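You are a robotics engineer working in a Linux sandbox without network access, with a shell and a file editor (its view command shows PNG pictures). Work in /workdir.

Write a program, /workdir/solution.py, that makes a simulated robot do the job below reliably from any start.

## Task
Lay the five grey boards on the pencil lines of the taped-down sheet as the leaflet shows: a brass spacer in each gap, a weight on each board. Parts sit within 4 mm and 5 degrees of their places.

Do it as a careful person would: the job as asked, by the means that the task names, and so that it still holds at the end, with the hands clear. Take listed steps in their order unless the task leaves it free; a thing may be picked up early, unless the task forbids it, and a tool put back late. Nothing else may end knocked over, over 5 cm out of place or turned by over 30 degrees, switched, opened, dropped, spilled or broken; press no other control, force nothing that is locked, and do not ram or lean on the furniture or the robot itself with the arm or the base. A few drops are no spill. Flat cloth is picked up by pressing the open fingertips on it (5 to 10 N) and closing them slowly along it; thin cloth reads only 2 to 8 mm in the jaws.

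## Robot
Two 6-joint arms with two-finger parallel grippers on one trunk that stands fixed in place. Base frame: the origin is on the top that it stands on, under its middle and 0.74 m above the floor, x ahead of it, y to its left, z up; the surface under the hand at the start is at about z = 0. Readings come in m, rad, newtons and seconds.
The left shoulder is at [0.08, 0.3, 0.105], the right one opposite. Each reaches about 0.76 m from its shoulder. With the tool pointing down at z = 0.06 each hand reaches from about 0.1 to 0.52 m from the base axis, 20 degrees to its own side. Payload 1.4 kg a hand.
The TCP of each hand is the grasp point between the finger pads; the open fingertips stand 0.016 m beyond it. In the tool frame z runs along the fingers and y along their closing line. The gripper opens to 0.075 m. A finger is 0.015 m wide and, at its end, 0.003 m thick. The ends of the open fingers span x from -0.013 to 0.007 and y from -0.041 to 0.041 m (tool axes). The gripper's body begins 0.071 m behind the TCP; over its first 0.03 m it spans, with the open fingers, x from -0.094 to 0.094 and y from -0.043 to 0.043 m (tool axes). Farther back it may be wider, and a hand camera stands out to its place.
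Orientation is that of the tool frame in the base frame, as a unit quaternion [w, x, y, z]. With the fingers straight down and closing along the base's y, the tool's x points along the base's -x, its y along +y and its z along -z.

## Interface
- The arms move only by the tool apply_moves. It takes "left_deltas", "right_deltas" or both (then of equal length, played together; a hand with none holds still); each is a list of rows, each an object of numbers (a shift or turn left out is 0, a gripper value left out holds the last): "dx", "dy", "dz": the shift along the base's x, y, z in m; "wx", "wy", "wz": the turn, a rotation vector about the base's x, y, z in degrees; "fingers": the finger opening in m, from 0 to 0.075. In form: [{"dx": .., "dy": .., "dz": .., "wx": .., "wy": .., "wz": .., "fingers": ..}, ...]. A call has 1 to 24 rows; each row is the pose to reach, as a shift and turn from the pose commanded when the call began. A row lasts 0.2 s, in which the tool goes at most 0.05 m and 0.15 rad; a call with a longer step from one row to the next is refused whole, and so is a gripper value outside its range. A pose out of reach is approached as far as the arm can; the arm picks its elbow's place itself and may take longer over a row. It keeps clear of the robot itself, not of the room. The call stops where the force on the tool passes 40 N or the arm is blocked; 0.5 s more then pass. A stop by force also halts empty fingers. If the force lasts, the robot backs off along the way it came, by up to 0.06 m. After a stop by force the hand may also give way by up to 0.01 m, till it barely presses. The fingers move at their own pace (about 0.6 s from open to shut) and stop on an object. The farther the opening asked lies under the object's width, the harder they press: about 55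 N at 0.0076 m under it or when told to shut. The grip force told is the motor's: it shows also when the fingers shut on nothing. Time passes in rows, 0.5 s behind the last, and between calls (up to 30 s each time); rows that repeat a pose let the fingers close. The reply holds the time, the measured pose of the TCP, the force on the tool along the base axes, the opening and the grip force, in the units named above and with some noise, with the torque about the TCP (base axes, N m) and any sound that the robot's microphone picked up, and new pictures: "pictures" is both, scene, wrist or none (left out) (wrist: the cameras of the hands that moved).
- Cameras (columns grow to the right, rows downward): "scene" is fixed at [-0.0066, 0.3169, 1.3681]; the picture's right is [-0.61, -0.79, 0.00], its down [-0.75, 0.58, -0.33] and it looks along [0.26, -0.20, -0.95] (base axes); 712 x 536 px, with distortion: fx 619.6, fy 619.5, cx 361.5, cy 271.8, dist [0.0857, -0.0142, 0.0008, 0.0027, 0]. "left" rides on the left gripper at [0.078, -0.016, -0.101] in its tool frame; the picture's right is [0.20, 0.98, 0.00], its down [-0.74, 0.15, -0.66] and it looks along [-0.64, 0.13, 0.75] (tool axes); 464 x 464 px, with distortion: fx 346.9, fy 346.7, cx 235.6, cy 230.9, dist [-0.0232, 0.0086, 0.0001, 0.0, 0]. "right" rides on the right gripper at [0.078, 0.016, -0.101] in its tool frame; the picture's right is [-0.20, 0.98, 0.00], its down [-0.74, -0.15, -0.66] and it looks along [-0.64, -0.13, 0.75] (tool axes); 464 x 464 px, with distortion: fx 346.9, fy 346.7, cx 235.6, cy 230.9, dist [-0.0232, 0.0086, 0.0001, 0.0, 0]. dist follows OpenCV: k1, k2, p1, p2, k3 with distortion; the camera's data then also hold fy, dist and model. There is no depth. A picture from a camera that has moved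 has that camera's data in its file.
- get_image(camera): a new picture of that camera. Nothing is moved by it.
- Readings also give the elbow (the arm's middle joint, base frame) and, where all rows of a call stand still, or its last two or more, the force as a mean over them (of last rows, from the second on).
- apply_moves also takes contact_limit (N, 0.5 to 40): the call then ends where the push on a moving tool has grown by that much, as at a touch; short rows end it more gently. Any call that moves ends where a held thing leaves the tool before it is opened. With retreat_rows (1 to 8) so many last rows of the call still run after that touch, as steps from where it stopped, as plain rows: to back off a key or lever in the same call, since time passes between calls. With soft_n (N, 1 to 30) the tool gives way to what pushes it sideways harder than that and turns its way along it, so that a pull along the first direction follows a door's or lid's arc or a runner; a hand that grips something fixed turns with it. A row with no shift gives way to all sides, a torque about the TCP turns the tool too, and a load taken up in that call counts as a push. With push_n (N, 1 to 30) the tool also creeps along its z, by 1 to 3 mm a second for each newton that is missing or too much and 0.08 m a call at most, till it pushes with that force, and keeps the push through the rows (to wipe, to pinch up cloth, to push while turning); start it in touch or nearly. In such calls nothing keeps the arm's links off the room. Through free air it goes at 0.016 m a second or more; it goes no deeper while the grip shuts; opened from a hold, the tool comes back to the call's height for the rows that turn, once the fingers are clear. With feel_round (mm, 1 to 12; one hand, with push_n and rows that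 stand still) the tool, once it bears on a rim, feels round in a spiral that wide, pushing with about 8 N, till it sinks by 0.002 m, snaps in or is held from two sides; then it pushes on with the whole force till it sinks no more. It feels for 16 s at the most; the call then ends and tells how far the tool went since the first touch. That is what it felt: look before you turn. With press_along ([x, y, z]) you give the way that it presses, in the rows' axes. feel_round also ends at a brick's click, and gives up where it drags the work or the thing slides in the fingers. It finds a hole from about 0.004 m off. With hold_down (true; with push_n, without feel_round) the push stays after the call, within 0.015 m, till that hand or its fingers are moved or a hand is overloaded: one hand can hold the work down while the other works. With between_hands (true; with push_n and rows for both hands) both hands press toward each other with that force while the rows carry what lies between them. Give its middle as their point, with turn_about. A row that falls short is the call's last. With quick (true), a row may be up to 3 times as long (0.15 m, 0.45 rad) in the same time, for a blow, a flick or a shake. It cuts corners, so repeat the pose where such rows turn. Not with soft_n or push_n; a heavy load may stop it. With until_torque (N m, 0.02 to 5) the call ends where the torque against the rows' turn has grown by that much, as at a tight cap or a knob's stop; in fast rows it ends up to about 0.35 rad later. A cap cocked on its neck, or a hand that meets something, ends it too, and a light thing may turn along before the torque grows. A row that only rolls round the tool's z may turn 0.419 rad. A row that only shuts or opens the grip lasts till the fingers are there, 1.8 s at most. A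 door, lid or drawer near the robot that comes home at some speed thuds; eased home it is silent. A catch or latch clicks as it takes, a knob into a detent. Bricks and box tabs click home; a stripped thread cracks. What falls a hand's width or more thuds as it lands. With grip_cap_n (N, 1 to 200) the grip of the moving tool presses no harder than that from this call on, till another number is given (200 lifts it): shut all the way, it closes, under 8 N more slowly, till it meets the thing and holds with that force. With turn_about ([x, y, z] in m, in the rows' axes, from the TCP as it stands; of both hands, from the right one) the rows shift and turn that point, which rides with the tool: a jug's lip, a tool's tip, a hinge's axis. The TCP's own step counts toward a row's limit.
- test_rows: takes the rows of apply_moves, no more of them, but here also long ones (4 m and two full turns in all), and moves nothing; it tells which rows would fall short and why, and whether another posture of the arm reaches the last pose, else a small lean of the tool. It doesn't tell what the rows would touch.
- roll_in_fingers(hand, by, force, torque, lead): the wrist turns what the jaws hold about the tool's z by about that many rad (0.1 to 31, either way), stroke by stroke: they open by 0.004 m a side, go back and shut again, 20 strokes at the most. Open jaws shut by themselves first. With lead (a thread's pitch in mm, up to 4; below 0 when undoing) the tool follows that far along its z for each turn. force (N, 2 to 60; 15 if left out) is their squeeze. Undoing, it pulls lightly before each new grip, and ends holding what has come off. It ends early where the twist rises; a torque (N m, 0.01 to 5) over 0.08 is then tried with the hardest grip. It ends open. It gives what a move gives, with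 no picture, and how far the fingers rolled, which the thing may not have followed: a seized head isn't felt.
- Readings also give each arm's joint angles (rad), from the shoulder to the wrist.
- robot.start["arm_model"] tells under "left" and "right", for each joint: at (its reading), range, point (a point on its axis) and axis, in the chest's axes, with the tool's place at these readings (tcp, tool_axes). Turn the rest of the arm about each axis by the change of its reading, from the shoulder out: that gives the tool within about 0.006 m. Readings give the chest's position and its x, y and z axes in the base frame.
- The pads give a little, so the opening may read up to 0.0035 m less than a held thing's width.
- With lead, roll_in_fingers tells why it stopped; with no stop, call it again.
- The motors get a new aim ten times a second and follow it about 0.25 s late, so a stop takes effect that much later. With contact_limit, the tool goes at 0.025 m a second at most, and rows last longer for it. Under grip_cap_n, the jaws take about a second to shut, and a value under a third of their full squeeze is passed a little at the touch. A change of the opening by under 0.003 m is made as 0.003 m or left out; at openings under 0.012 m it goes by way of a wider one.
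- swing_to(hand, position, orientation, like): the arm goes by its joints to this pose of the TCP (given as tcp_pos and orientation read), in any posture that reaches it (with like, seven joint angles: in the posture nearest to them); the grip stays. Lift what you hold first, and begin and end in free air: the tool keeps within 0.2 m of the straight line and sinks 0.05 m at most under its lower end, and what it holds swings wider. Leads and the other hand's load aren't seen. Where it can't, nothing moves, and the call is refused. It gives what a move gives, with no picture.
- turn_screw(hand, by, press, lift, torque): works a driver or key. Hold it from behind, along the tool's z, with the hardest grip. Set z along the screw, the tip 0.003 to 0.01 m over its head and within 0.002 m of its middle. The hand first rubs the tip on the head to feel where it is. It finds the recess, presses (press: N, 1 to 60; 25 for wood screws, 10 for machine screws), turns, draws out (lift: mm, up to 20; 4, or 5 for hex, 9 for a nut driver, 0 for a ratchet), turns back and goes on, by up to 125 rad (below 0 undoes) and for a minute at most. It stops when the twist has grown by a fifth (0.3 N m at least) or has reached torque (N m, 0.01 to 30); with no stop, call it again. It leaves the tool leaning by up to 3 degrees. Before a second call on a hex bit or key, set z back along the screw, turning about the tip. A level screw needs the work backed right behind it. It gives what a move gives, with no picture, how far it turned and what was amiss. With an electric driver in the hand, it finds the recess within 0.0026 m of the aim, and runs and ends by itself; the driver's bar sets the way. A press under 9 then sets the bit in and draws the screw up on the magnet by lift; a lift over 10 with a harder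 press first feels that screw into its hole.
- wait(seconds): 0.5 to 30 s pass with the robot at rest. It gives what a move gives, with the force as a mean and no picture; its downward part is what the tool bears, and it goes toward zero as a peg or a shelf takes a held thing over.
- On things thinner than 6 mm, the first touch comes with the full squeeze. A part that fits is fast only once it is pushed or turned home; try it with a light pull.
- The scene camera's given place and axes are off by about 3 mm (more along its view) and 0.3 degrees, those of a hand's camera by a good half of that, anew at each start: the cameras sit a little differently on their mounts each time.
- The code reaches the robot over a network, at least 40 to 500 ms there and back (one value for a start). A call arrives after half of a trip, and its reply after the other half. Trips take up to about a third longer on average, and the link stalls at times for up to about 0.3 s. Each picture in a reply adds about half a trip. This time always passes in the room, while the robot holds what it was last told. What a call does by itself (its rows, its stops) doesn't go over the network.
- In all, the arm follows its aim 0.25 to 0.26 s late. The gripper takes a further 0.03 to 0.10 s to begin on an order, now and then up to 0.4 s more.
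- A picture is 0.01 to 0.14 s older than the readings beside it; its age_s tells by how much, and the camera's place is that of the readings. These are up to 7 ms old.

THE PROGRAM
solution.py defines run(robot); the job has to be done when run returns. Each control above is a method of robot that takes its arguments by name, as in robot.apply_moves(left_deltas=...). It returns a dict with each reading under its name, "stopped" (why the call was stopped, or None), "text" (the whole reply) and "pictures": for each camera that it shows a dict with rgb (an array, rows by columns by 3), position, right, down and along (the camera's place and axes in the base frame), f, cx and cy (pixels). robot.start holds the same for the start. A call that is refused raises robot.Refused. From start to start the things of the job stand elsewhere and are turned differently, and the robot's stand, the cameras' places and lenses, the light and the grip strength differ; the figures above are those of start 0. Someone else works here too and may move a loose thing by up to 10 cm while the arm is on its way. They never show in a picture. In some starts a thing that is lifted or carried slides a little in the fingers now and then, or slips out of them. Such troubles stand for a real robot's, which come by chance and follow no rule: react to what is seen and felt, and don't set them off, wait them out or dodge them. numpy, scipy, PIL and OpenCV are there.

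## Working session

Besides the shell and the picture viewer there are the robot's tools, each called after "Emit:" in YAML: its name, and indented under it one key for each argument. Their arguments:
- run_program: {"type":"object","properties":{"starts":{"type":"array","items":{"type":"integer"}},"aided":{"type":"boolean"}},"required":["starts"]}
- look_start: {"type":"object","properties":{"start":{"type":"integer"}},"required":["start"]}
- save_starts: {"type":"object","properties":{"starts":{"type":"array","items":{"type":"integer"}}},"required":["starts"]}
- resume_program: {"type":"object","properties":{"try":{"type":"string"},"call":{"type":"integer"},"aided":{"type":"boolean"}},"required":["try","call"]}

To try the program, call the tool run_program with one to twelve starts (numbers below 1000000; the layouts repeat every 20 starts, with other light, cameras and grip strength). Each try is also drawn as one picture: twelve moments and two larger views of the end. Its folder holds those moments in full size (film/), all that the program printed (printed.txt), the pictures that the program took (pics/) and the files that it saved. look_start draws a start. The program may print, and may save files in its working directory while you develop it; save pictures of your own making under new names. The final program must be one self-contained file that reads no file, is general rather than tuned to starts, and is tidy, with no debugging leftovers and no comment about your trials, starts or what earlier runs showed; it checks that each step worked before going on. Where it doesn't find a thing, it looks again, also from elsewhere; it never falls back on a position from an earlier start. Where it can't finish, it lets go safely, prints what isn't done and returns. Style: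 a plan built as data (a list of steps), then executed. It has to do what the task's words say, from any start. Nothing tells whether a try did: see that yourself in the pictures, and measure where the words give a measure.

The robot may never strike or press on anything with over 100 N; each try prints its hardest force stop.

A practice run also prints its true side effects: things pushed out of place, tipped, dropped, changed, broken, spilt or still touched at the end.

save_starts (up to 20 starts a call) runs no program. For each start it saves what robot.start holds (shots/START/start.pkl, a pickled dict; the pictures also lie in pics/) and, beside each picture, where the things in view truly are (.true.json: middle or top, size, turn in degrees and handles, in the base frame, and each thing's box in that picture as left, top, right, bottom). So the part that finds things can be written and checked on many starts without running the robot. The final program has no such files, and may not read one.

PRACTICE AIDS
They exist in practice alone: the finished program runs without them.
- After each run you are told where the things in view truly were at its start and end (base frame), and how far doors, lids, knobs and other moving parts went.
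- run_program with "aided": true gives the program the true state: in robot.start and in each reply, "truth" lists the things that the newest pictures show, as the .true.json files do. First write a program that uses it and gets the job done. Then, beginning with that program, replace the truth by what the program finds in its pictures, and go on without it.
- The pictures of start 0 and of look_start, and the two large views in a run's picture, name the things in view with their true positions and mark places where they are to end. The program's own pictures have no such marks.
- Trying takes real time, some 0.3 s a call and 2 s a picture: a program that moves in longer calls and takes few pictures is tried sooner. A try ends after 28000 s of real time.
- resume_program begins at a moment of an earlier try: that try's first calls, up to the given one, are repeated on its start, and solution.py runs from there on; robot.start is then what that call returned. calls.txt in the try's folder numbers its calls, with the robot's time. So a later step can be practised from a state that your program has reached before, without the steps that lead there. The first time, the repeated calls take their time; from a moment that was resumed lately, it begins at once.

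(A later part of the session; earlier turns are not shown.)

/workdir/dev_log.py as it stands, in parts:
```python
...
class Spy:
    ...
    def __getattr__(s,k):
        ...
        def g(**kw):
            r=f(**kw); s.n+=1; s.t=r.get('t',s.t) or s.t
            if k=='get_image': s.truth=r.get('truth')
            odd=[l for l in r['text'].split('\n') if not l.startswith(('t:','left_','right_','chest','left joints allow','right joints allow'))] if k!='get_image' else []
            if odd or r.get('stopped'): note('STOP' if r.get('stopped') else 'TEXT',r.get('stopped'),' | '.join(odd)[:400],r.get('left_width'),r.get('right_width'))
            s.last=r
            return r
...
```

```bash
cd /workdir && cat dl.py && cat src/p5_things.py
```

```text
import pickle,glob,json,time,sys
for _f in sorted(glob.glob('/workdir/src/p*.py')): exec(compile(open(_f).read(),_f,'exec'))
import lib0
from lib0 import sheetof
from plot import scatter
np.set_printoptions(precision=2,suppress=True,linewidth=170)
def alltruth(n):
    out=[]
    for f in glob.glob(f'/workdir/shots/{n%20}/pics/*.true.json'):
        for t in json.load(open(f))['things']:
            if not any(o['name']==t['name'] and length(np.array(o['centre'])-t['centre'])<0.004 for o in out): out.append(t)
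    return out
SHEETS=[(.375,.06),(.375,.16),(.375,.16),(.375,.16),(.325,.01),(.375,.26),(.225,.16),(.325,.21),(.375,.06),(.375,.06),(.375,.01),(.375,.26),(.375,.06),(.375,.26),(.375,.16),(.375,.06),(.275,.11),(.275,.21),(.325,.06),(.375,.26)]
def toworld(sheet,n): return sheet@inverse(shift(*SHEETS[n%20],SHEET_HEIGHT))
def mkview(e,white=None):
    p=dict(e['picture'],rgb=cv2.imdecode(e['picture']['rgb'],1)); v=View(p,e['camera'],e['white'] if white is None else white,e['hand']); v.tag=e['tag']; v.name=e['name']; v.e=e; return v
class FakeRobot:
    def __init__(s,n): s.start=pickle.load(open(f'/workdir/shots/{n%20}/start.pkl','rb'))
def mkarms(n,d=None):
    arms=[Arm(FakeRobot(n),k) for k in('left','right')]
    for a in arms:
        if d and a.name in d: a.errors=d[a.name]['errors']; a.nominal_mount=d[a.name]['mount']; a.white=d[a.name]['white']
    return arms
def loadrun(run):
    d=pickle.load(open(f'/workdir/runs/{run}/data.pkl','rb')); n=int(run.split('start')[1]); V=[]
    for e in d['views']:
        if e['tag']=='cal': continue
        v=mkview(e)
        if e['name']=='scene': v=mkview(e,paper_white(v,d['sheet'])); v.doubt=0.005
        V.append(v)
    W=toworld(d['sheet'],n); T=alltruth(n)
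    for t in T: t['at']=carried(W,t['centre'])
    return d,V,T
def show(v,gamma=0.75): return (255*np.clip(v.smooth*0.9,0,1)**gamma).astype(np.uint8)
RUNS=[f'007_start{n}' for n in (0,1,3,5,10,11,12,13,16,18)]
KN={'grey floor board':FLOOR,'long wall board':LONG_WALL,'short wall board':SHORT_WALL,'brass spacer':SPACER,'large iron weight':LARGE_WEIGHT,'small iron weight':SMALL_WEIGHT}
KK={k.name:k for k in KN.values()}
def bbmid(th):
    c=np.vstack([s.corners for s in th.kind.solids]); return carried(th.pose,(c.min(0)+c.max(0))/2)
def overlay(v,things,ctr=None,half=60,z=3,col=(255,0,0)):
    c=np.array([232,232.]) if ctr is None else v.project(ctr); x0,y0=(c-half).round()
    A=np.array([[z,0,(-x0+.5)*z-.5],[0,z,(-y0+.5)*z-.5]]); im=cv2.warpAffine(show(v),A,(int(2*half*z),)*2,flags=cv2.INTER_CUBIC)
    for th in things:
        for st,rows in outline(v,th.kind,th.pose,2).items():
            for u in v.project(rows[:,:3])@A[:,:2].T+A[:,2]: cv2.circle(im,tuple(np.rint(u*16).astype(int)),14,col,-1,cv2.LINE_AA,4)
    return im
def compare(things,T):
    used=set(); out=[]
    for t in T:
        if t['name'] not in KN: continue
        c=[th for th in things if th.kind is KN[t['name']] and length(bbmid(th)-t['at'])<0.03]
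        if not c: out.append(f"MISS {t['name']} {t['centre']}"); continue
        th=c[0]; used.add(th); e=(bbmid(th)-t['at'])*1e3; tilt=np.degrees(np.arccos(min(1,abs(th.pose[2,2]) if th.kind.stuff=='card' else th.pose[2,2])))
        if length(e)>4 or abs(tilt-t['tilt'])>8: out.append(f"{th.kind.name} {e.round(1)} {round(tilt)} {t['tilt']}")
    for th in things:
        if th not in used: out.append(f"EXTRA {th.kind.name} {(th.middle*1e3).round()}")
    return '; '.join(out)
def heightmap(room,things=()):
    h=np.zeros(ROOM_CELLS[:2]); ij=np.rint((room.unseen-ROOM_CORNER)/CELL).astype(int); np.maximum.at(h,(ij[:,0],ij[:,1]),room.unseen[:,2])
    im=cv2.applyColorMap(np.clip(h/0.3*255,0,255).astype(np.uint8),cv2.COLORMAP_TURBO)[::-1,::-1,::-1]; im=cv2.resize(im,None,fx=3,fy=3,interpolation=cv2.INTER_NEAREST).copy()
    px=lambda P:np.rint(np.c_[(ROOM_CELLS[1]-.5-(P[:,1]-ROOM_CORNER[1])/CELL)*3,(ROOM_CELLS[0]-.5-(P[:,0]-ROOM_CORNER[0])/CELL)*3]).astype(np.int32)
    cv2.polylines(im,[px(carried(room.sheet,rectangle(MAT,MAT)))],True,(255,255,255))
    for th in room.things: cv2.polylines(im,[cv2.convexHull(px(np.vstack(th.hulls())))],True,(255,255,0))
    return im
def runtruth(d,upto=10**9):
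    out=[]
    for e in d['views'][:upto]:
        for t in e['truth'] or []:
            if not any(o['name']==t['name'] and length(np.array(o['centre'])-t['centre'])<0.004 for o in out): out.append(dict(t))
    return out
def firstsurvey(run):
    d=pickle.load(open(f'/workdir/runs/{run}/data.pkl','rb')); n=int(run.split('start')[1]); E=d['views']
    i0=max(i for i,e in enumerate(E) if e['tag']=='calibrate')+1; i1=i0+1
    while i1<len(E) and E[i1]['tag']=='look_round': i1+=1
    sc=mkview(E[i0]); sc=mkview(E[i0],paper_white(sc,d['sheet'])); sc.doubt=0.005
    T=runtruth(d,i1); W=toworld(d['sheet'],n)
    for t in T: t['at']=carried(W,t['centre'])
    V=[mkview(e) for e in E[i0+1:i1]]
    for i,v in enumerate(V): v.index=i0+1+i
    return d,sc,V,T
_D={}
def data(run):
    import os,gzip; f=f'/workdir/runs/{run}/data.pkl'
    if run not in _D: _D[run]=pickle.load(open(f,'rb') if os.path.exists(f) else gzip.open(f[:-8]+'small.gz'))
    return _D[run]
def rview(run,i):
    d=data(run); e=d['views'][i]; v=mkview(e); v.index=i; v.run=run
    if 'drift' in e: v.camera=inverse(e['drift'])@v.camera
    v.W=toworld(d['sheet'],int(run.split('start')[1])); return v
def truething(v,kind,near):
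    c=[t for t in v.e['truth'] if KN.get(t['name']) is kind]
    if not c: return None
    t=min(c,key=lambda t:length(carried(v.W,t['centre'])-near)); at=carried(v.W,t['centre'])
    if length(at-near)>0.03: return None
    R=v.W[:3,:3]@about(Z,(t['yaw']+90)*DEG)
    if kind is FLOOR and t['tilt']>60: R=R@about(X,90*DEG)
    th=Thing(kind,pose(R)); th.pose[:3,3]+=at-bbmid(th); th.t=t; return th
def jobat(run,call):
    """offline job restored at the checkpoint nearest to a call"""
    d=data(run); n=int(run.split('start')[1]); k=min(d['points'],key=lambda c:abs(c-call)); p=pickle.loads(d['points'][k]); job=Job(FakeRobot(n))
    for a,e,(pic,free) in zip(job.arms,p['arms'],p['sights']):
        a.__dict__.update(e); a.sight=View(dict(pic,rgb=np.zeros((464,464,3),np.uint8)),np.eye(4)); a.sight.free=np.unpackbits(free)[:464*464].reshape(464,464)>0
    job.room=Room(p['sheet'],job.arms,p['white']); job.room.full=np.unpackbits(p['full'])[:job.room.full.size].reshape(ROOM_CELLS)>0
    job.room.things=[Thing(KK[nm],*e) for nm,*e in p['things']]; job.layout=Layout(p['sheet']); job.layout.parts={PLAN[k]:job.room.things[i] for k,i in p['parts'].items()}
    return job
def listing(room): return '; '.join('%s %s t%.0f'%(t.kind.name[0]+t.kind.name.split()[-1][:2],(t.middle*1e3).round(),np.arccos(min(1,abs(t.pose[2,2])))/DEG) for t in room.things)
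# ---------------------------------------------------------------- the things

@dataclass(eq=False)
class Kind:
    """A sort of thing: its shape, and the poses in which it may rest over a spot of the table."""
    name: str
    solids: list
    mass: float
    rests: list
    symmetries: np.ndarray

    @property
    def stuff(self):
        return self.solids[0].stuff

    @cached_property
    def core(self):
        """Points well inside the parts that are made of the thing's main stuff."""
        shares = grid(*[np.linspace(-0.4, 0.4, n) for n in (4, 3, 2)])
        return np.vstack([
            shares * solid.size * ([0.75, 0.75, 1] if solid.round else 1) + solid.corners.mean(0)
            for solid in self.solids if solid.stuff == self.stuff])


@dataclass(eq=False)
class Thing:
    """`measured`: seen closely since it was last touched; `laid`: and found to lie well."""
    kind: Kind
    pose: np.ndarray
    laid: bool = False
    measured: bool = False

    @property
    def middle(self):
        return carried(self.pose, self.kind.core.mean(0))

    @property
    def flat(self):
        return self.kind.stuff == "card" and abs(self.pose[2, 2]) > 0.95

    def hulls(self, frame=np.eye(4)):
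        return [carried(frame @ self.pose, solid.corners) for solid in self.kind.solids]


def resting(solids, rotation, height=0.0):
    """The pose in which a turned shape stands over the origin."""
    corners = np.vstack([solid.corners for solid in solids]) @ rotation.T
    middle = solids[0].corners.mean(0) @ rotation.T
    return pose(rotation, [-middle[0], -middle[1], height - corners[:, 2].min()])


def board_kind(name, x, y, rests):
    solids = [Solid((x, y, BOARD), -BOARD / 2, stuff="card")]
    return Kind(name, solids, 0.02, [resting(solids, *rest) for rest in rests],
                pose(turn(np.pi * np.array([0 * X, X, Y, Z]))))


def weight_kind(name, diameter, mass):
    solids = [Solid((diameter, diameter, 0.0256), 0, True, "iron", 0.7 * MM),
              Solid((0.0177, 0.0177, 0.0089), 0.0346, True, "brass", 0.5 * MM),
              Solid((0.01, 0.01, 0.009), 0.0256, True)]
    return Kind(name, solids, mass, [resting(solids, about(X, tilt * DEG)) for tilt in (0, 90)],
                pose(about(Z, np.arange(0, 360, 10) * DEG)))


def spacer_kind():
    solids = [Solid((0.0257, 0.0113, 0.0187), 0.004, stuff="brass", bevel=1.2 * MM),
              Solid((0.07, 0.0218, 0.0023), 0.002, stuff="brass", bevel=0.8 * MM),
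              Solid((0.07, 0.0054, 0.002), 0, stuff="brass")]
    leans = [0 * X, 0.5 * X, 0.3 * Y, 105 * DEG * X]
    return Kind("spacer", solids, 0.08, [resting(solids, turn(lean)) for lean in leans],
                pose(about(Z, np.array([0, np.pi]))))


FLAT, HOLDER_HEIGHT = np.eye(3), 0.025
FLOOR = board_kind("floor board", *FLOOR_SIZE, [(about(X, 90 * DEG), 0.006), (FLAT, 0)])
LONG_WALL = board_kind("long wall", FLOOR_SIZE[0], WALL_HEIGHT, [(FLAT, 0.02), (FLAT, 0)])
SHORT_WALL = board_kind("short wall", FLOOR_SIZE[1], WALL_HEIGHT, [(FLAT, 0.02), (FLAT, 0)])
LARGE_WEIGHT = weight_kind("large weight", 0.0515, 0.43)
SMALL_WEIGHT = weight_kind("small weight", 0.0294, 0.16)
SPACER = spacer_kind()
WALLS = [LONG_WALL, SHORT_WALL]
FAMILIES = [[LARGE_WEIGHT, SMALL_WEIGHT], [SPACER], WALLS, [FLOOR]]


def by_face(kind, frame):
    """Whether a thing is known by one face alone: lying boards are, as their rims are dim."""
    return kind.stuff == "card" and abs(frame[2, 2]) > 0.3


def outline(view, kind, frame, spacing=5.0):
    """Points on a thing's outline in a view: for each stuff the points and outward normals."""
    rims, found = [], {}
    for solid in kind.solids:
        corners = solid.kernel
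        if by_face(kind, frame):
            corners = corners[4:] if (view.place - frame[:3, 3]) @ frame[:3, 2] > 0 else corners[:4]
        corners = carried(frame, corners)
        pixels = view.project(corners)
        order = cv2.convexHull(pixels.astype(np.float32), returnPoints=False).ravel()
        order = np.r_[order, order[0]]
        sides = np.diff(pixels[order], axis=0)
        rims.append((solid, corners[order], pixels[order], unit(sides)[:, ::-1] * [1, -1],
                     np.r_[0, np.cumsum(length(sides))]))
    lowest = HOLDER_HEIGHT if kind is FLOOR and not by_face(kind, frame) else -np.inf
    for solid, corners, pixels, normals, run in (rim for rim in rims if rim[0].stuff):
        stations = np.linspace(0, run[-1], int(np.clip(run[-1] / spacing, 16, 90)), endpoint=False)
        stations += stations[1] / 2
        normals = normals[np.clip(np.searchsorted(run, stations) - 1, 0, len(normals) - 1)]
        points = np.stack([np.interp(stations, run, column) for column in corners.T], -1)
        points += solid.bevel * normals @ view.camera[:3, :2].T
        spots, shown = view.project(points), points[:, 2] > lowest
        for other, _, rim, outward, _ in rims:
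            if other is not solid and other.stuff != "iron":
                beyond = ((spots[:, None] - rim[:-1]) * outward).sum(-1).max(1)
                shown &= beyond > view.pixels_for(other.bevel, frame[:3, 3]) - 0.1
        found.setdefault(solid.stuff, []).append(np.c_[points, normals][shown])
    return {stuff: np.vstack(rows) for stuff, rows in found.items()}


def seek_edges(view, stuff, pixels, normals, reach, innermost):
    """How far out along the normals a stuff ends, whether it does, and where that can be seen."""
    offsets = np.arange(-reach - 4, reach + 4.1, 0.5 if reach < 5 else 1.0)
    scan = pixels[:, None] + offsets[:, None] * normals[:, None]
    span, rows = round(3 / (offsets[1] - offsets[0])), np.arange(len(pixels))
    free = ndimage.minimum_filter1d(view.on(view.free, scan), span + 1, axis=1)
    inside = np.cumsum(view.on(view.stuff[stuff], scan), axis=1) / span
    fall = np.zeros(inside.shape)
    fall[:, span:-span] = 2 * inside[:, span:-span] - inside[:, :-2 * span] - inside[:, 2 * span:]
    best = (fall * free - 0.4 * np.abs(offsets) / (reach + 4)).argmax(1)
    found, seen = (fall * free)[rows, best] > 0.45, free[:, len(offsets) // 2]
    if reach >= 5:
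        return offsets[best] + 0.5, found, seen
    along = normals[:, None, ::-1] * [1, -1]
    colours = np.mean([sample(view.smooth, scan + k * along) for k in (-1.2, 0, 1.2)], axis=0)
    change = length(ndimage.gaussian_filter1d(colours, 1.2, axis=1, order=1, mode="nearest"))
    change *= np.abs(offsets - offsets[best, None]) < (5 if innermost else 3)
    if innermost:
        crest = (change >= ndimage.maximum_filter1d(change, 3, axis=1)) & (change > 0.013)
        best, found = crest.argmax(1), found & crest.any(1)
    else:
        best = change.argmax(1)
    best = np.clip(best, 1, len(offsets) - 2)
    before, top, after = (change[rows, best + k] for k in (-1, 0, 1))
    fine = np.clip(0.5 * (after - before) / (2 * top - before - after + 1e-9), -1, 1)
    return offsets[best] + 0.5 * fine, found, seen


def outline_misses(view, kind, frame, reach, pivot):
    """For a thing's outline in a view: slopes, misses in pixels, found and seen."""
    parts = []
    for stuff, rows in outline(view, kind, frame).items():
        points, normals = rows[:, :3], rows[:, 3:]
        edges = seek_edges(view, stuff, view.project(points), normals, reach, by_face(kind, frame))
        parts.append((view.slopes(points, normals, pivot), *edges))
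    return [np.concatenate(column) for column in zip(*parts)]


def trusted(misses, found, reach):
    """Weights for misses that were sought so many pixels far; large ones count little."""
    scale = max(0.4 * reach, 0.8)
    return found / (1 + (misses / scale) ** 2) ** 2 / scale ** 2 / 2


def fit(thing, views, spread, reach=0.012, pivot=None):
    """Where a thing's outline fits views best, and the share of it that they bear out.

    It is sought up to `reach` away, and each view may be shifted by about its doubt.
    """
    start = shift(thing.pose[:3, 3] if pivot is None else pivot)
    body = inverse(start) @ thing.pose

    def misses_in(frame, radius, offsets):
        for view, offset in zip(views, np.reshape(offsets, (-1, 3))):
            pixels, moved = max(view.pixels_for(radius, frame[:3, 3]), 2.0), shift(offset) @ frame
            misses = outline_misses(view, thing.kind, moved @ body, round(pixels), moved[:3, 3])
            yield pixels, *misses

    def measure(frame, radius, *offsets):
        parts = []
        for own, result in zip(np.eye(len(views)), misses_in(frame, radius, offsets)):
            pixels, slopes, misses, found, _ = result
            parts.append((np.hstack([slopes, np.kron(own, slopes[:, 3:])]), misses,
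                          trusted(misses, found, pixels)))
        return [np.concatenate(column) for column in zip(*parts)]

    radii = [reach * share for share in (1, 1, 0.7, 0.5, 0.3, 0.2, 0.1)] + [0, 0]
    doubts = np.repeat([view.doubt for view in views], 3)
    frame, offsets = refine(start, measure, np.r_[spread, doubts], radii)
    borne, in_sight = 0, 0.1
    for view, (_, _, misses, found, seen) in zip(views, misses_in(frame, 0, offsets)):
        scale = 0.9 + view.pixels_for(0.5 * MM, frame[:3, 3])
        borne += (found * seen * np.exp(-(misses / scale) ** 2 / 2)).mean()
        in_sight += seen.mean()
    return frame @ body, borne / in_sight


def rest_spread(kind, height=0.004):
    """How far a thing that was roughly found may be turned and shifted."""
    tilt = 0.3 if kind is SPACER else 0.03
    return np.array([tilt, tilt, 0.3, 0.02, 0.02, height])


def unblocked(room, views, thing):
    """The views without what covers a thing, or would merge with it from behind."""
    def hinders(view, other):
        if other.flat or thing.flat:
            return not other.flat
        nearer = length(other.middle - view.place) < length(thing.middle - view.place)
        return nearer or other.kind.stuff in [solid.stuff for solid in thing.kind.solids]

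    others = [other for other in room.things if other is not thing]
    return [view.past([other for other in others if hinders(view, other)]) for view in views]


def best_views(room, views, thing, count=3):
    """The nearest views that show most of a thing."""
    core = carried(thing.pose, thing.kind.core)
    views = unblocked(room, [view for view in views if view.shows(core).mean() > 0.4], thing)
    views.sort(key=lambda view: -view.shows(core).mean() / length(view.place - thing.middle))
    return [view for view in views[:count] if view.shows(core).mean() > 0.4]


def covered(views, kind, points):
    """The share of some points on which a view shows a kind's stuff, summed over views."""
    return sum(view.shows(points, view.stuff[kind.stuff]).mean(-1) for view in views)


def likest(family, frame, views):
    """The thing of a family that fits best about a pose, and how well; in doubt a wall is short."""
    fits = [(*fit(Thing(kind, frame), views, rest_spread(kind)), kind) for kind in family]
    frame, borne, kind = max(fits, key=lambda entry: entry[1] - 0.05 * (entry[2] is LONG_WALL))
    return Thing(kind, frame), borne


def identify(room, family, spot, views):
    """The thing of a family that best explains the views near a spot, and how well it does."""
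    span = 0.012 if family[0].stuff != "card" else 0.036
    base = spot * [1, 1, 0] + room.ground(spot) * Z
    shifts = pose(place=base + grid(*[np.linspace(-span, span, 7)] * 2, [0]))
    yaws = pose(about(Z, np.arange(0, 360, 15) * DEG))
    tries = []
    for kind in family:
        rests = kind.rests[1:] if kind.stuff == "card" and base[2] else kind.rests
        for rank, rest in enumerate(rests):
            turns = yaws[:1 if kind.solids[0].round else 12] if rest[2, 2] > 0.999 else yaws
            frames = shifts[:, None] @ turns @ rest
            shares = covered(views, kind, carried(frames, kind.core))
            shares -= length(frames[..., :2, 3] - spot[:2])
            if kind.stuff == "card":
                shares -= 0.7 * covered(views, kind, carried(frames, 1.5 * kind.core))
            for column in np.argsort(-shares.max(0))[:2]:
                guess = Thing(kind, frames[shares[:, column].argmax(), column])
                frame, borne = fit(guess, views, rest_spread(kind))
                tries.append((frame, borne - 0.03 * (rank > 0)))
    return likest(family, max(tries, key=lambda entry: entry[1])[0], views)


def detect(room, family, views, spots):
    """Add to the room the things of a family that views show near some spots."""
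    kind = family[0]
    xs, ys = (np.arange(column.min() - 0.04, column.max() + 0.04, 0.004) for column in spots.T[:2])
    points = grid(xs, ys, [0]).reshape(len(xs), len(ys), 3)
    wanted = KDTree(spots).query(points)[0] < 0.045
    points[..., 2] = room.ground(points) + carried(kind.rests[0], kind.core.mean(0))[2]
    votes, voters = np.zeros(points.shape[:2]), np.full(points.shape[:2], 3.0)
    for view in views:
        view = view.past([thing for thing in room.things
                          if thing.kind.stuff == kind.stuff or not thing.flat])
        pixels = view.project(points)
        say = view.on(view.free, pixels) / length(points - view.place) ** 2
        votes += say * view.on(view.stuff[kind.stuff], pixels)
        voters += say
    votes = wanted * ndimage.gaussian_filter(votes / voters, 3 if kind.stuff == "card" else 1.2)
    for _ in range(16):
        peak = np.unravel_index(votes.argmax(), votes.shape)
        if votes[peak] < 0.3:
            break
        spot = points[peak]
        votes[length(points - spot) < (0.045 if kind.stuff == "card" else 0.022)] = 0
        near = [view for view in views if view.shows(spot, view.stuff[kind.stuff])]
        near = best_views(room, near, Thing(kind, shift(spot * [1, 1, 0]) @ kind.rests[0]))
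        if not near:
            continue
        thing, borne = identify(room, family, spot, near)
        on_table = carried(inverse(room.sheet), thing.middle)[1] < TABLE_LEFT
        sure = borne > (0.6 if kind.stuff == "card" else 0.52)
        if sure and on_table and not any(overlap(thing, other) for other in room.things):
            room.things.append(thing)
            for solid in thing.kind.solids:
                votes[solid.distance(carried(inverse(thing.pose), points)) < 0.012] = 0


def overlap(thing, other):
    """Whether two things are too much in one place to be both there."""
    core = carried(inverse(other.pose) @ thing.pose, thing.kind.core)
    away = np.min([solid.distance(core) for solid in other.kind.solids], axis=0)
    return (away < (0.008 if thing.kind.stuff == other.kind.stuff else 0)).mean() > 0.3


def take_stock(room, views, spots):
    """Bring the room's things up to date with views of the region round some spots.

    A laid part that seems to have moved is only marked, to be measured closely.
    """
    for thing in list(room.things):
        near = best_views(room, views, thing)
        if not near or length(spots - thing.middle * [1, 1, 0]).min() > 0.04:
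            continue
        frame, borne = fit(thing, near, rest_spread(thing.kind, 0.002) / 2, 0.008)
        if thing.laid:
            corners = thing.kind.solids[0].corners * (not thing.kind.solids[0].round)
            moved = length((carried(frame, corners) - carried(thing.pose, corners))[:, :2]).max()
            thing.laid = thing.measured = borne > 0.45 and moved < 1.8 * MM
        elif borne < 0.5 or (thing.kind in WALLS
                             and likest(WALLS, frame, near)[0].kind is not thing.kind):
            room.things.remove(thing)
        else:
            thing.pose, thing.measured = frame, False
    for family in 2 * FAMILIES:  # what is found at first explains what hides the rest
        detect(room, family, views, spots)
    for thing in room.things:
        local = carried(inverse(thing.pose), room.unseen)
        room.clear_away(thing.kind.solids[0].distance(local) < 0.035)
    for view in views:
        carve(room, view)


def carve(room, view):
    """Mark as free the space through which a view shows the table or something low on it."""
    parts = view.stuff["wood"] | view.stuff["brass"] | view.stuff["iron"]
    parts = ndimage.binary_dilation(parts, iterations=3)
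    hulls = [carried(room.sheet, rectangle(MAT, MAT))]
    hulls += [hull for thing in room.things for hull in thing.hulls() if hull[:, 2].max() < 0.06]
    low = view.stuff["table"] | parts | view.shadow(hulls, 4)
    low = (cv2.medianBlur(low.astype(np.uint8), 3) > 0) & view.free
    cells = room.unseen
    inside = view.on(ndimage.distance_transform_edt(low), view.project(cells))
    room.clear_away(inside > view.pixels_for(0.005 + view.doubt, cells))
```

```bash
cd /workdir && python ev.py 029_start169 0 2000 110 | head -70
```

```text
 !the right hand could not make out the pencil lines stock13 stock13 stock13 stock13 !no floor board was found stock13 stock13 stock13 !no floor board was found stock13 stock13 stock13 !no floor board was found stock13 stock13 stock13 !no floor board was found stock14
1074 flboM: Rc30t30w2 l487(.10,1mm,0°) !the floor board is not where it was thought to be <1081 STOP stopped in row 6 (right hand): the arm was blocked (hand on something outside); the commanded pose is now> !the right arm stopped short (stopped in row 6 (right hand): the arm wa <1082 STOP stopped in row 7 (right hand): the arm was blocked (hand on something outside); the commanded pose is now> !the right arm stopped short (stopped in row 7 (right hand): the arm wa <1083 TEXT None stops so far: 2 0.0749 0.0752> <1085 STOP stopped in row 5 (right hand): the arm was blocked (hand on something outside); the commanded pose is now> !the right arm stopped short (stopped in row 5 (right hand): the arm wa <1086 TEXT None stops so far: 3 0.0749 0.0749> <1088 TEXT None stops so far: 3 0.0749 0.0749> <1090 TEXT None stops so far: 3 0.0749 0.0749> <1092 TEXT None stops so far: 3 0.0749 0.0749> stock13 <1094 TEXT None stops so far: 3 0.0749 0.0749> <1096 TEXT None stops so far: 3 0.0749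 0.0749> <1097 TEXT None stops so far: 3 0.0749 0.0749> <1099 TEXT None stops so far: 3 0.0749 0.0749> <1101 TEXT None stops so far: 3 0.0749 0.0749> <1103 TEXT None stops so far: 3 0.0749 0.0749> <1105 TEXT None stops so far: 3 0.0749 0.0749> <1107 TEXT None stops so far: 3 0.0749 0.0749> <1109 TEXT None stops so far: 3 0.0749 0.0749> <1111 TEXT None stops so far: 3 0.0749 0.0749> <1112 TEXT None stops so far: 3 0.0749 0.0749> <1114 TEXT None stops so far: 3 0.0749 0.0749> <1116 TEXT None stops so far: 3 0.0749 0.0749> <1118 TEXT None stops so far: 3 0.0749 0.0749> <1120 TEXT None stops so far: 3 0.0749 0.0749> <1122 TEXT None stops so far: 3 0.0749 0.0749> <1124 TEXT None stops so far: 3 0.0749 0.0749> <1126 TEXT None stops so far: 3 0.0749 0.0749> <1128 TEXT None stops so far: 3 0.0749 0.0749> <1130 TEXT None stops so far: 3 0.0749 0.0749> <1132 TEXT None stops so far: 3 0.0749 0.0749> stock13 <1134 TEXT None stops so far: 3 0.0749 0.0749> <1135 TEXT None stops so far: 3 0.0749 0.0749> <1137 TEXT None stops so far: 3 0.0749 0.0749> <1139 TEXT None stops so far: 3 0.0749 0.0749> <1141 TEXT None stops so far: 3 0.0749 0.0749> <1143 TEXT None stops so far: 3 0.0749 0.0749> <1145 TEXT None stops so far: 3 0.0749 0.0749> <1147 TEXT None stops so far: 3 0.0749 0.0749> <1149 TEXT None stops so far: 3 0.0749 0.0749> <1151 TEXT None stops so far: 3 0.0749 0.0749> <1153 TEXT None stops so far: 3 0.0749 0.0749> <1155 TEXT None stops so far: 3 0.0749 0.0749> <1156 TEXT None stops so far: 3 0.0749 0.0749> <1158 TEXT None stops so far: 3 0.0749 0.0749> <1159 TEXT None stops so far: 3 0.0749 0.0749> <1161 TEXT None stops so far: 3 0.0749 0.0749> <1163 TEXT None stops so far: 3 0.0749 0.0749> <1164 TEXT None stops so far: 3 0.0749 0.0749> <1166 TEXT None stops so far: 3 0.0749 0.0749>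 <1168 TEXT None stops so far: 3 0.0749 0.0749> <1170 TEXT None stops so far: 3 0.0749 0.0749> <1172 TEXT None stops so far: 3 0.0749 0.0749> <1174 TEXT None stops so far: 3 0.0749 0.0749> <1176 TEXT None stops so far: 3 0.0749 0.0749> <1178 TEXT None stops so far: 3 0.0749 0.0749> <1180 TEXT None stops so far: 3 0.0749 0.0749> <1182 TEXT None stops so far: 3 0.0749 0.0749> <1184 TEXT None stops so far: 3 0.0749 0.0749> <1186 TEXT None stops so far: 3 0.0749 0.0749> <1188 TEXT None stops so far: 3 0.0749 0.0749> <1190 TEXT None stops so far: 3 0.0749 0.0749> <1192 TEXT None stops so far: 3 0.0749 0.0749> <1193 TEXT None stops so far: 3 0.0749 0.0749> <1195 TEXT None stops so far: 3 0.0749 0.0749> <1197 TEXT None stops so far: 3 0.0749 0.0749> stock13 <1199 TEXT None stops so far: 3 0.0749 0.0749> <1201 TEXT None stops so far: 3 0.0749 0.0749> <1202 TEXT None stops so far: 3 0.0749 0.0749> <1204 TEXT None stops so far: 3 0.0749 0.0749> <1206 TEXT None stops so far: 3 0.0749 0.0749> <1208 TEXT None stops so far: 3 0.0749 0.0749> <1210 TEXT None stops so far: 3 0.0749 0.0749> <1212 TEXT None stops so far: 3 0.0749 0.0749> <1214 TEXT None stops so far: 3 0.0749 0.0749> <1216 TEXT None stops so far: 3 0.0749 0.0749> <1218 TEXT None stops so far: 3 0.0749 0.0749> <1220 TEXT None stops so far: 3 0.0749 0.0749> <1221 TEXT None stops so far: 3 0.0749 0.0749> <1223 TEXT None stops so far: 3 0.0749 0.0749> <1225 TEXT None stops so far: 3 0.0749 0.0749> <1226 TEXT None stops so far: 3 0.0749 0.0749> <1228 TEXT None stops so far: 3 0.0749 0.0749> <1230 TEXT None stops so far: 3 0.0749 0.0749> <1232 TEXT None stops so far: 3 0.0749 0.0749> <1233 TEXT None stops so far: 3 0.0749 0.0749> <1235 TEXT None stops so far: 3 0.0749 0.0749> <1236 TEXT None stops so far: 3 0.0749 0.0749> <1238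 TEXT None stops so far: 3 0.0749 0.0749> <1239 TEXT None stops so far: 3 0.0749 0.0749> <1241 TEXT None stops so far: 3 0.0749 0.0749> <1243 TEXT None stops so far: 3 0.0749 0.0749> <1244 TEXT None stops so far: 3 0.0749 0.0749> <1246 TEXT None stops so far: 3 0.0749 0.0749> <1247 TEXT None stops so far: 3 0.0749 0.0749> <1249 TEXT None stops so far: 3 0.0749 0.0749> <1251 TEXT None stops so far: 3 0.0749 0.0749> <1252 TEXT None stops so far: 3 0.0749 0.0749> <1254 TEXT None stops so far: 3 0.0749 0.0749> <1256 TEXT None stops so far: 3 0.0749 0.0749> <1258 TEXT None stops so far: 3 0.0749 0.0749> <1260 TEXT None stops so far: 3 0.0749 0.0749> <1262 TEXT None stops so far: 3 0.0749 0.0749> <1264 TEXT None stops so far: 3 0.0749 0.0749> <1266 TEXT None stops so far: 3 0.0749 0.0749> <1268 TEXT None stops so far: 3 0.0749 0.0749> <1270 TEXT None stops so far: 3 0.0749 0.0749> <1271 TEXT None stops so far: 3 0.0749 0.0749> <1273 TEXT None stops so far: 3 0.0749 0.0749> <1275 TEXT None stops so far: 3 0.0749 0.0749> <1277 TEXT None stops so far: 3 0.0749 0.0749> <1278 TEXT None stops so far: 3 0.0749 0.0749> <1280 TEXT None stops so far: 3 0.0749 0.0749> <1281 TEXT None stops so far: 3 0.0749 0.0749> <1283 TEXT None stops so far: 3 0.0749 0.0749> <1285 TEXT None stops so far: 3 0.0749 0.0749> <1286 TEXT None stops so far: 3 0.0749 0.0749> <1288 TEXT None stops so far: 3 0.0749 0.0749> <1289 TEXT None stops so far: 3 0.0749 0.0749> <1291 TEXT None stops so far: 3 0.0749 0.0749> <1293 TEXT None stops so far: 3 0.0749 0.0749> <1295 TEXT None stops so far: 3 0.0749 0.0749> <1297 TEXT None stops so far: 3 0.0749 0.0749> <1298 TEXT None stops so far: 3 0.0749 0.0749> <1300 TEXT None stops so far: 3 0.0749 0.0749> <1301 TEXT None stops so far: 3 0.0749 0.0749> <1303 TEXT None stops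 so far: 3 0.0749 0.0749> <1305 TEXT None stops so far: 3 0.0749 0.0749> <1307 TEXT None stops so far: 3 0.0749 0.0749> stock13 !no floor board was found <1309 TEXT None stops so far: 3 0.0749 0.0749> <1311 TEXT None stops so far: 3 0.0749 0.0749> <1313 TEXT None stops so far: 3 0.0749 0.0749> <1315 TEXT None stops so far: 3 0.0749 0.0749> stock13 <1317 TEXT None stops so far: 3 0.0749 0.0749> <1319 TEXT None stops so far: 3 0.0749 0.0749> <1320 TEXT None stops so far: 3 0.0749 0.0749> <1322 TEXT None stops so far: 3 0.0749 0.0749> <1324 TEXT None stops so far: 3 0.0749 0.0749> <1326 TEXT None stops so far: 3 0.0749 0.0749> <1328 TEXT None stops so far: 3 0.0749 0.0749> <1330 TEXT None stops so far: 3 0.0749 0.0749> <1332 TEXT None stops so far: 3 0.0749 0.0749> <1334 TEXT None stops so far: 3 0.0749 0.0749> <1336 TEXT None stops so far: 3 0.0749 0.0749> <1338 TEXT None stops so far: 3 0.0749 0.0749> <1339 TEXT None stops so far: 3 0.0749 0.0749> <1341 TEXT None stops so far: 3 0.0749 0.0749> <1343 TEXT None stops so far: 3 0.0749 0.0749> <1345 TEXT None stops so far: 3 0.0749 0.0749> <1347 TEXT None stops so far: 3 0.0749 0.0749> <1349 TEXT None stops so far: 3 0.0749 0.0749> <1351 TEXT None stops so far: 3 0.0749 0.0749> <1353 TEXT None stops so far: 3 0.0749 0.0749> <1355 TEXT None stops so far: 3 0.0749 0.0749> <1357 TEXT None stops so far: 3 0.0749 0.0749> <1359 TEXT None stops so far: 3 0.0749 0.0749> <1361 TEXT None stops so far: 3 0.0749 0.0749> <1363 TEXT None stops so far: 3 0.0749 0.0749> stock13 <1365 TEXT None stops so far: 3 0.0749 0.0749> <1367 TEXT None stops so far: 3 0.0749 0.0749> <1368 TEXT None stops so far: 3 0.0749 0.0749> <1370 TEXT None stops so far: 3 0.0749 0.0749> <1372 TEXT None stops so far: 3 0.0749 0.0749> <1374 TEXT None stops so far: 3 0.0749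 0.0749> <1375 TEXT None stops so far: 3 0.0749 0.0749> <1377 TEXT None stops so far: 3 0.0749 0.0749> <1379 TEXT None stops so far: 3 0.0749 0.0749> <1381 TEXT None stops so far: 3 0.0749 0.0749> <1383 TEXT None stops so far: 3 0.0749 0.0749> <1385 TEXT None stops so far: 3 0.0749 0.0749> <1387 TEXT None stops so far: 3 0.0749 0.0749> <1388 TEXT None stops so far: 3 0.0749 0.0749> <1390 TEXT None stops so far: 3 0.0749 0.0749> <1392 TEXT None stops so far: 3 0.0749 0.0749> <1393 TEXT None stops so far: 3 0.0749 0.0749> <1395 TEXT None stops so far: 3 0.0749 0.0749> <1397 TEXT None stops so far: 3 0.0749 0.0749> <1398 TEXT None stops so far: 3 0.0749 0.0749> <1400 TEXT None stops so far: 3 0.0749 0.0749> <1402 TEXT None stops so far: 3 0.0749 0.0749> <1404 TEXT None stops so far: 3 0.0749 0.0749> <1406 TEXT None stops so far: 3 0.0749 0.0749> <1408 TEXT None stops so far: 3 0.0749 0.0749> <1410 TEXT None stops so far: 3 0.0749 0.0749> <1412 TEXT None stops so far: 3 0.0749 0.0749> <1414 TEXT None stops so far: 3 0.0749 0.0749> <1416 TEXT None stops so far: 3 0.0749 0.0749> <1418 TEXT None stops so far: 3 0.0749 0.0749> <1420 TEXT None stops so far: 3 0.0749 0.0749> <1422 TEXT None stops so far: 3 0.0749 0.0749> <1423 TEXT None stops so far: 3 0.0749 0.0749> <1425 TEXT None stops so far: 3 0.0749 0.0749> <1426 TEXT None stops so far: 3 0.0749 0.0749> <1428 TEXT None stops so far: 3 0.0749 0.0749> <1430 TEXT None stops so far: 3 0.0749 0.0749> <1432 TEXT None stops so far: 3 0.0749 0.0749> <1434 TEXT None stops so far: 3 0.0749 0.0749> <1435 TEXT None stops so far: 3 0.0749 0.0749> stock12 <1437 TEXT None stops so far: 3 0.0749 0.0749> <1438 TEXT None stops so far: 3 0.0749 0.0749> <1440 TEXT None stops so far: 3 0.0749 0.0749> <1441 TEXT None stops so far: 3 0.0749 0.0749>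 <1443 TEXT None stops so far: 3 0.0749 0.0749> <1445 TEXT None stops so far: 3 0.0749 0.0749> <1447 TEXT None stops so far: 3 0.0749 0.0749> <1449 TEXT None stops so far: 3 0.0749 0.0749> <1451 TEXT None stops so far: 3 0.0749 0.0749> <1453 TEXT None stops so far: 3 0.0749 0.0749> <1455 TEXT None stops so far: 3 0.0749 0.0749> <1457 TEXT None stops so far: 3 0.0749 0.0749> <1459 TEXT None stops so far: 3 0.0749 0.0749> <1460 TEXT None stops so far: 3 0.0749 0.0749> <1462 TEXT None stops so far: 3 0.0749 0.0749> <1463 TEXT None stops so far: 3 0.0749 0.0749> <1465 TEXT None stops so far: 3 0.0749 0.0749> <1466 TEXT None stops so far: 3 0.0749 0.0749> <1468 TEXT None stops so far: 3 0.0749 0.0749> <1470 TEXT None stops so far: 3 0.0749 0.0749> <1471 TEXT None stops so far: 3 0.0749 0.0749> <1473 TEXT None stops so far: 3 0.0749 0.0749> <1474 TEXT None stops so far: 3 0.0749 0.0749> <1476 TEXT None stops so far: 3 0.0749 0.0749> <1477 TEXT None stops so far: 3 0.0749 0.0749> <1479 TEXT None stops so far: 3 0.0749 0.0749> <1481 TEXT None stops so far: 3 0.0749 0.0749> <1482 TEXT None stops so far: 3 0.0749 0.0749> <1483 TEXT None stops so far: 3 0.0749 0.0749> <1485 TEXT None stops so far: 3 0.0749 0.0749> <1487 TEXT None stops so far: 3 0.0749 0.0749> <1489 TEXT None stops so far: 3 0.0749 0.0749> <1491 TEXT None stops so far: 3 0.0749 0.0749> <1493 TEXT None stops so far: 3 0.0749 0.0749> <1495 TEXT None stops so far: 3 0.0749 0.0749> <1497 TEXT None stops so far: 3 0.0749 0.0749> <1499 TEXT None stops so far: 3 0.0749 0.0749> <1501 TEXT None stops so far: 3 0.0749 0.0749> <1502 TEXT None stops so far: 3 0.0749 0.0749> <1504 TEXT None stops so far: 3 0.0749 0.0749> <1506 TEXT None stops so far: 3 0.0749 0.0749> <1508 TEXT None stops so far: 3 0.0749 0.0749> <1510 TEXT None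 stops so far: 3 0.0749 0.0749> <1512 TEXT None stops so far: 3 0.0749 0.0749> <1514 TEXT None stops so far: 3 0.0749 0.0749> <1516 TEXT None stops so far: 3 0.0749 0.0749> <1518 TEXT None stops so far: 3 0.0749 0.0749> <1520 TEXT None stops so far: 3 0.0749 0.0749> <1522 TEXT None stops so far: 3 0.0749 0.0749> <1524 TEXT None stops so far: 3 0.0749 0.0749> <1525 TEXT None stops so far: 3 0.0749 0.0749> <1527 TEXT None stops so far: 3 0.0749 0.0749> <1528 TEXT None stops so far: 3 0.0749 0.0749> <1530 TEXT None stops so far: 3 0.0749 0.0749> <1531 TEXT None stops so far: 3 0.0749 0.0749> <1533 TEXT None stops so far: 3 0.0749 0.0749> <1534 TEXT None stops so far: 3 0.0749 0.0749> stock13 !no floor board was found <1536 TEXT None stops so far: 3 0.0749 0.0749> <1538 TEXT None stops so far: 3 0.0749 0.0749> <1540 TEXT None stops so far: 3 0.0749 0.0749> <1542 TEXT None stops so far: 3 0.0749 0.0733> stock13 <1544 TEXT None stops so far: 3 0.0749 0.0749> <1546 TEXT None stops so far: 3 0.0749 0.0749> <1547 TEXT None stops so far: 3 0.0749 0.0749> <1549 TEXT None stops so far: 3 0.0749 0.0749> <1551 TEXT None stops so far: 3 0.0749 0.0749> <1553 TEXT None stops so far: 3 0.0749 0.0749> <1555 TEXT None stops so far: 3 0.0749 0.0749> <1557 TEXT None stops so far: 3 0.0749 0.0749> <1559 TEXT None stops so far: 3 0.0749 0.0749> <1561 TEXT None stops so far: 3 0.0749 0.0749> <1562 TEXT None stops so far: 3 0.0749 0.0749> <1564 TEXT None stops so far: 3 0.0749 0.0749> <1566 TEXT None stops so far: 3 0.0749 0.0749> <1568 TEXT None stops so far: 3 0.0749 0.0749> <1570 TEXT None stops so far: 3 0.0749 0.0749> <1572 TEXT None stops so far: 3 0.0749 0.0749> <1574 TEXT None stops so far: 3 0.0749 0.0749> <1576 TEXT None stops so far: 3 0.0749 0.0749> <1578 TEXT None stops so far: 3 0.0749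 0.0749> <1580 TEXT None stops so far: 3 0.0749 0.0749> <1582 TEXT None stops so far: 3 0.0749 0.0749> <1583 TEXT None stops so far: 3 0.0749 0.0749> <1585 TEXT None stops so far: 3 0.0749 0.0749> stock13 <1587 TEXT None stops so far: 3 0.0749 0.0749> <1589 TEXT None stops so far: 3 0.0749 0.0749> <1590 TEXT None stops so far: 3 0.0749 0.0749> <1592 TEXT None stops so far: 3 0.0749 0.0749> <1594 TEXT None stops so far: 3 0.0749 0.0749> <1596 TEXT None stops so far: 3 0.0749 0.0749> <1598 TEXT None stops so far: 3 0.0749 0.0749> <1600 TEXT None stops so far: 3 0.0749 0.0749> <1601 TEXT None stops so far: 3 0.0749 0.0749> <1603 TEXT None stops so far: 3 0.0749 0.0749> <1605 TEXT None stops so far: 3 0.0749 0.0749> <1607 TEXT None stops so far: 3 0.0749 0.0749> <1609 TEXT None stops so far: 3 0.0749 0.0749> <1610 TEXT None stops so far: 3 0.0749 0.0749> <1611 TEXT None stops so far: 3 0.0749 0.0749> <1613 TEXT None stops so far: 3 0.0749 0.0749> <1615 TEXT None stops so far: 3 0.0749 0.0749> <1617 TEXT None stops so far: 3 0.0749 0.0749> <1619 TEXT None stops so far: 3 0.0749 0.0749> <1620 TEXT None stops so far: 3 0.0749 0.0749> <1621 TEXT None stops so far: 3 0.0749 0.0749> <1623 TEXT None stops so far: 3 0.0749 0.0749> <1625 TEXT None stops so far: 3 0.0749 0.0749> <1627 TEXT None stops so far: 3 0.0749 0.0749> <1629 TEXT None stops so far: 3 0.0749 0.0749> <1630 TEXT None stops so far: 3 0.0749 0.0749> <1632 TEXT None stops so far: 3 0.0749 0.0749> <1633 TEXT None stops so far: 3 0.0749 0.0749> <1635 TEXT None stops so far: 3 0.0749 0.0749> <1637 TEXT None stops so far: 3 0.0749 0.0749> <1639 TEXT None stops so far: 3 0.0749 0.0749> <1641 TEXT None stops so far: 3 0.0749 0.0749> <1643 TEXT None stops so far: 3 0.0749 0.0749> <1645 TEXT None stops so far: 3 0.0749 0.0749>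 <1647 TEXT None stops so far: 3 0.0749 0.0749> <1649 TEXT None stops so far: 3 0.0749 0.0749> <1651 TEXT None stops so far: 3 0.0749 0.0749> <1653 TEXT None stops so far: 3 0.0749 0.0749> <1655 TEXT None stops so far: 3 0.0749 0.0749> <1657 TEXT None stops so far: 3 0.0749 0.0749> stock13 <1659 TEXT None stops so far: 3 0.0749 0.0749> <1661 TEXT None stops so far: 3 0.0749 0.0749> <1663 TEXT None stops so far: 3 0.0749 0.0749> <1665 TEXT None stops so far: 3 0.0749 0.0749> <1667 TEXT None stops so far: 3 0.0749 0.0749> <1669 TEXT None stops so far: 3 0.0749 0.0749> <1671 TEXT None stops so far: 3 0.0749 0.0749> <1673 TEXT None stops so far: 3 0.0749 0.0749> <1675 TEXT None stops so far: 3 0.0749 0.0749> <1677 TEXT None stops so far: 3 0.0749 0.0749> <1679 TEXT None stops so far: 3 0.0749 0.0749> <1680 TEXT None stops so far: 3 0.0749 0.0749> <1682 TEXT None stops so far: 3 0.0749 0.0749> <1683 TEXT None stops so far: 3 0.0749 0.0749> <1685 TEXT None stops so far: 3 0.0749 0.0749> <1687 TEXT None stops so far: 3 0.0749 0.0749> <1689 TEXT None stops so far: 3 0.0749 0.0749> <1691 TEXT None stops so far: 3 0.0749 0.0749> <1692 TEXT None stops so far: 3 0.0749 0.0749> <1694 TEXT None stops so far: 3 0.0749 0.0749> <1695 TEXT None stops so far: 3 0.0749 0.0749> <1697 TEXT None stops so far: 3 0.0749 0.0749> <1699 TEXT None stops so far: 3 0.0749 0.0749> <1701 TEXT None stops so far: 3 0.0749 0.0749> <1703 TEXT None stops so far: 3 0.0749 0.0749> <1705 TEXT None stops so far: 3 0.0749 0.0749> <1706 TEXT None stops so far: 3 0.0749 0.0749> <1707 TEXT None stops so far: 3 0.0749 0.0749> <1709 TEXT None stops so far: 3 0.0749 0.0749> <1710 TEXT None stops so far: 3 0.0749 0.0749> <1711 TEXT None stops so far: 3 0.0749 0.0749> <1713 TEXT None stops so far: 3 0.0749 0.0749> <1715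 TEXT None stops so far: 3 0.0749 0.0749> <1717 TEXT None stops so far: 3 0.0749 0.0749> <1719 TEXT None stops so far: 3 0.0749 0.0749> <1721 TEXT None stops so far: 3 0.0749 0.0749> <1722 TEXT None stops so far: 3 0.0749 0.0749> <1724 TEXT None stops so far: 3 0.0749 0.0749> <1726 TEXT None stops so far: 3 0.0749 0.0749> <1728 TEXT None stops so far: 3 0.0749 0.0749> <1729 TEXT None stops so far: 3 0.0749 0.0749> <1731 TEXT None stops so far: 3 0.0749 0.0749> <1732 TEXT None stops so far: 3 0.0749 0.0749> <1734 TEXT None stops so far: 3 0.0749 0.0749> <1736 TEXT None stops so far: 3 0.0749 0.0749> <1738 TEXT None stops so far: 3 0.0749 0.0749> <1740 TEXT None stops so far: 3 0.0749 0.0749> <1741 TEXT None stops so far: 3 0.0749 0.0749> <1743 TEXT None stops so far: 3 0.0749 0.0749> <1745 TEXT None stops so far: 3 0.0749 0.0749> <1747 TEXT None stops so far: 3 0.0749 0.0749> <1749 TEXT None stops so far: 3 0.0749 0.0749> <1751 TEXT None stops so far: 3 0.0749 0.0749> <1752 TEXT None stops so far: 3 0.0749 0.0749> <1754 TEXT None stops so far: 3 0.0749 0.0749> <1755 TEXT None stops so far: 3 0.0749 0.0749> <1757 TEXT None stops so far: 3 0.0749 0.0749> <1759 TEXT None stops so far: 3 0.0749 0.0749> <1760 TEXT None stops so far: 3 0.0749 0.0749> <1762 TEXT None stops so far: 3 0.0749 0.0749> <1764 TEXT None stops so far: 3 0.0749 0.0749> <1765 TEXT None stops so far: 3 0.0749 0.0749> <1767 TEXT None stops so far: 3 0.0749 0.0749> <1768 TEXT None stops so far: 3 0.0749 0.0749> <1769 TEXT None stops so far: 3 0.0749 0.0749> <1771 TEXT None stops so far: 3 0.0749 0.0749> <1772 TEXT None stops so far: 3 0.0749 0.0749> <1774 TEXT None stops so far: 3 0.0749 0.0749> stock13 !no floor board was found !too many tries to lay floor board (middle). <1776 TEXT None stops so far: 3 0.0749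 0.0749> <1777 TEXT None stops so far: 3 0.0749 0.0749> !lay floor board (middle), lay large weight (middle), lay long wall (ri END 797 views
```

```bash
cd /workdir && cat ev.py; sed -i "s/'left joints allow','right joints allow'/'left joints allow','right joints allow','stops so far'/" dev_log.py; grep -v "stops so far" runs/029_start169/events.txt | head -12 | cut -c1-200; ls -la runs/029_start169 | head
```

```text
# compact events: ev.py run [from] [to]
import sys,re
run=sys.argv[1]; a=int(sys.argv[2]) if len(sys.argv)>2 else 0; b=int(sys.argv[3]) if len(sys.argv)>3 else 10**9
out=''
for l in open(f'runs/{run}/events.txt'):
    m=re.match(r'\s*(\d+)\s+(\d+) (.*)',l)
    if not m:
        if 'Error' in l or 'Trouble' in l: out+=' !!'+l.strip()[:150]
        continue
    n,t,x=int(m[1]),m[2],m[3].strip()
    if not a<=n<=b or x.startswith('calibrated'): continue
    if x.startswith('ADVANCE'): w=x.split(); out+=f'\n{n} {w[1][:2]}{w[2][:2] if w[2][0]!="(" else ""}{x.split("(")[1][:1].upper()}:'
    elif x.startswith('MOVE'): m=re.match(r'.*\[(.*)\] (\w)\w+ cost (\d+) tilt (\d+) w (\S+) (\w)',x); out+=f' {m[2].upper()}c{m[3]}t{m[4]}w{float(m[5])*1e3:.0f}{"" if m[6]=="f" else ">"}'
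    elif x.startswith('fit'):
        m=re.match(r'fit (\w)\w+ .*? \[(\d+).*?\] (\S+) \[(.*)\] \[(.*)\]',x); d=[float(v) for v in m[4].split()]; r=[float(v) for v in m[5].split()]
        out+=f' {m[1]}{m[2]}({m[3][1:]},{sum(v*v for v in d)**.5:.0f}mm,{sum(v*v for v in r)**.5:.0f}°)'
    elif x.startswith('picked'): out+=f' w{float(x.split()[-1])*1e3:.1f}'
    elif x.startswith('pushed'): out+=' push'+x.split()[1][0].upper()+re.sub(r'[ .]','',x[x.index('['):x.index(']')+1]).replace('-0','0')+'t'+x.split('tilt ')[1].split()[0]
    elif x=='put': out+=' put'
    elif x.startswith('=>'): out+=' =>'+x[8:]
    elif x.startswith('PRINT'): out+=' !'+x.split(': ',1)[-1][:70]
    elif x.startswith('stock'): out+=' stock%d'%(len(x.split())-2)
    elif x.startswith('REVIEW'): out+=f'\n{n} REVIEW'
    elif x.startswith(('STOP','TEXT')): out+=f' <{n} '+x[:int(sys.argv[4]) if len(sys.argv)>4 else 110]+'>'
    else: out+=' '+x[:100]
print(out)
   24     47 calibrated left 11
   66    125 PRINT calibrate the arms: the right hand could not make out the pencil lines
   94    181 calibrated right 44
  165    320 stock 76 lwa lwa lwe ssp ssp ssp ssp swa swa swe swe swe swe
  207    412 stock 95 lwa lwa lwe ssp ssp ssp ssp swa swa swe swe swe swe
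  277    565 stock 127 lwa lwa lwe ssp ssp ssp ssp swa swa swe swe swe swe
  382    805 stock 173 lwa lwa lwe ssp ssp ssp ssp swa swa swe swe swe swe
  382    805 PRINT lay floor board (middle): no floor board was found
  424    887 stock 193 lwa lwa lwe ssp ssp ssp ssp swa swa swe swe swe swe
  489   1024 stock 224 lwa lwa lwe ssp ssp ssp ssp swa swa swe swe swe swe
  595   1262 stock 271 lwa lwa lwe ssp ssp ssp ssp swa swa swe swe swe swe
  595   1262 PRINT lay floor board (middle): no floor board was found
total 232916
drwxr-xr-x   4 agent agent      4096 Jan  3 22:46 .
drwxr-xr-x 118 agent agent      4096 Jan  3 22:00 ..
-rw-r--r--   1 agent agent     42971 Jan  1  1970 calls.txt
-rw-r--r--   1 agent agent 235118062 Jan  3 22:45 data.pkl
-rw-r--r--   1 agent agent     25408 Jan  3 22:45 events.txt
drwxr-xr-x   2 agent agent      4096 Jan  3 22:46 film
-rw-r--r--   1 agent agent   1285383 Jan  1  1970 film.png
drwxr-xr-x   2 agent agent     65536 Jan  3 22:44 pics
-rw-r--r--   1 agent agent         0 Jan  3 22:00 printed.txt
```

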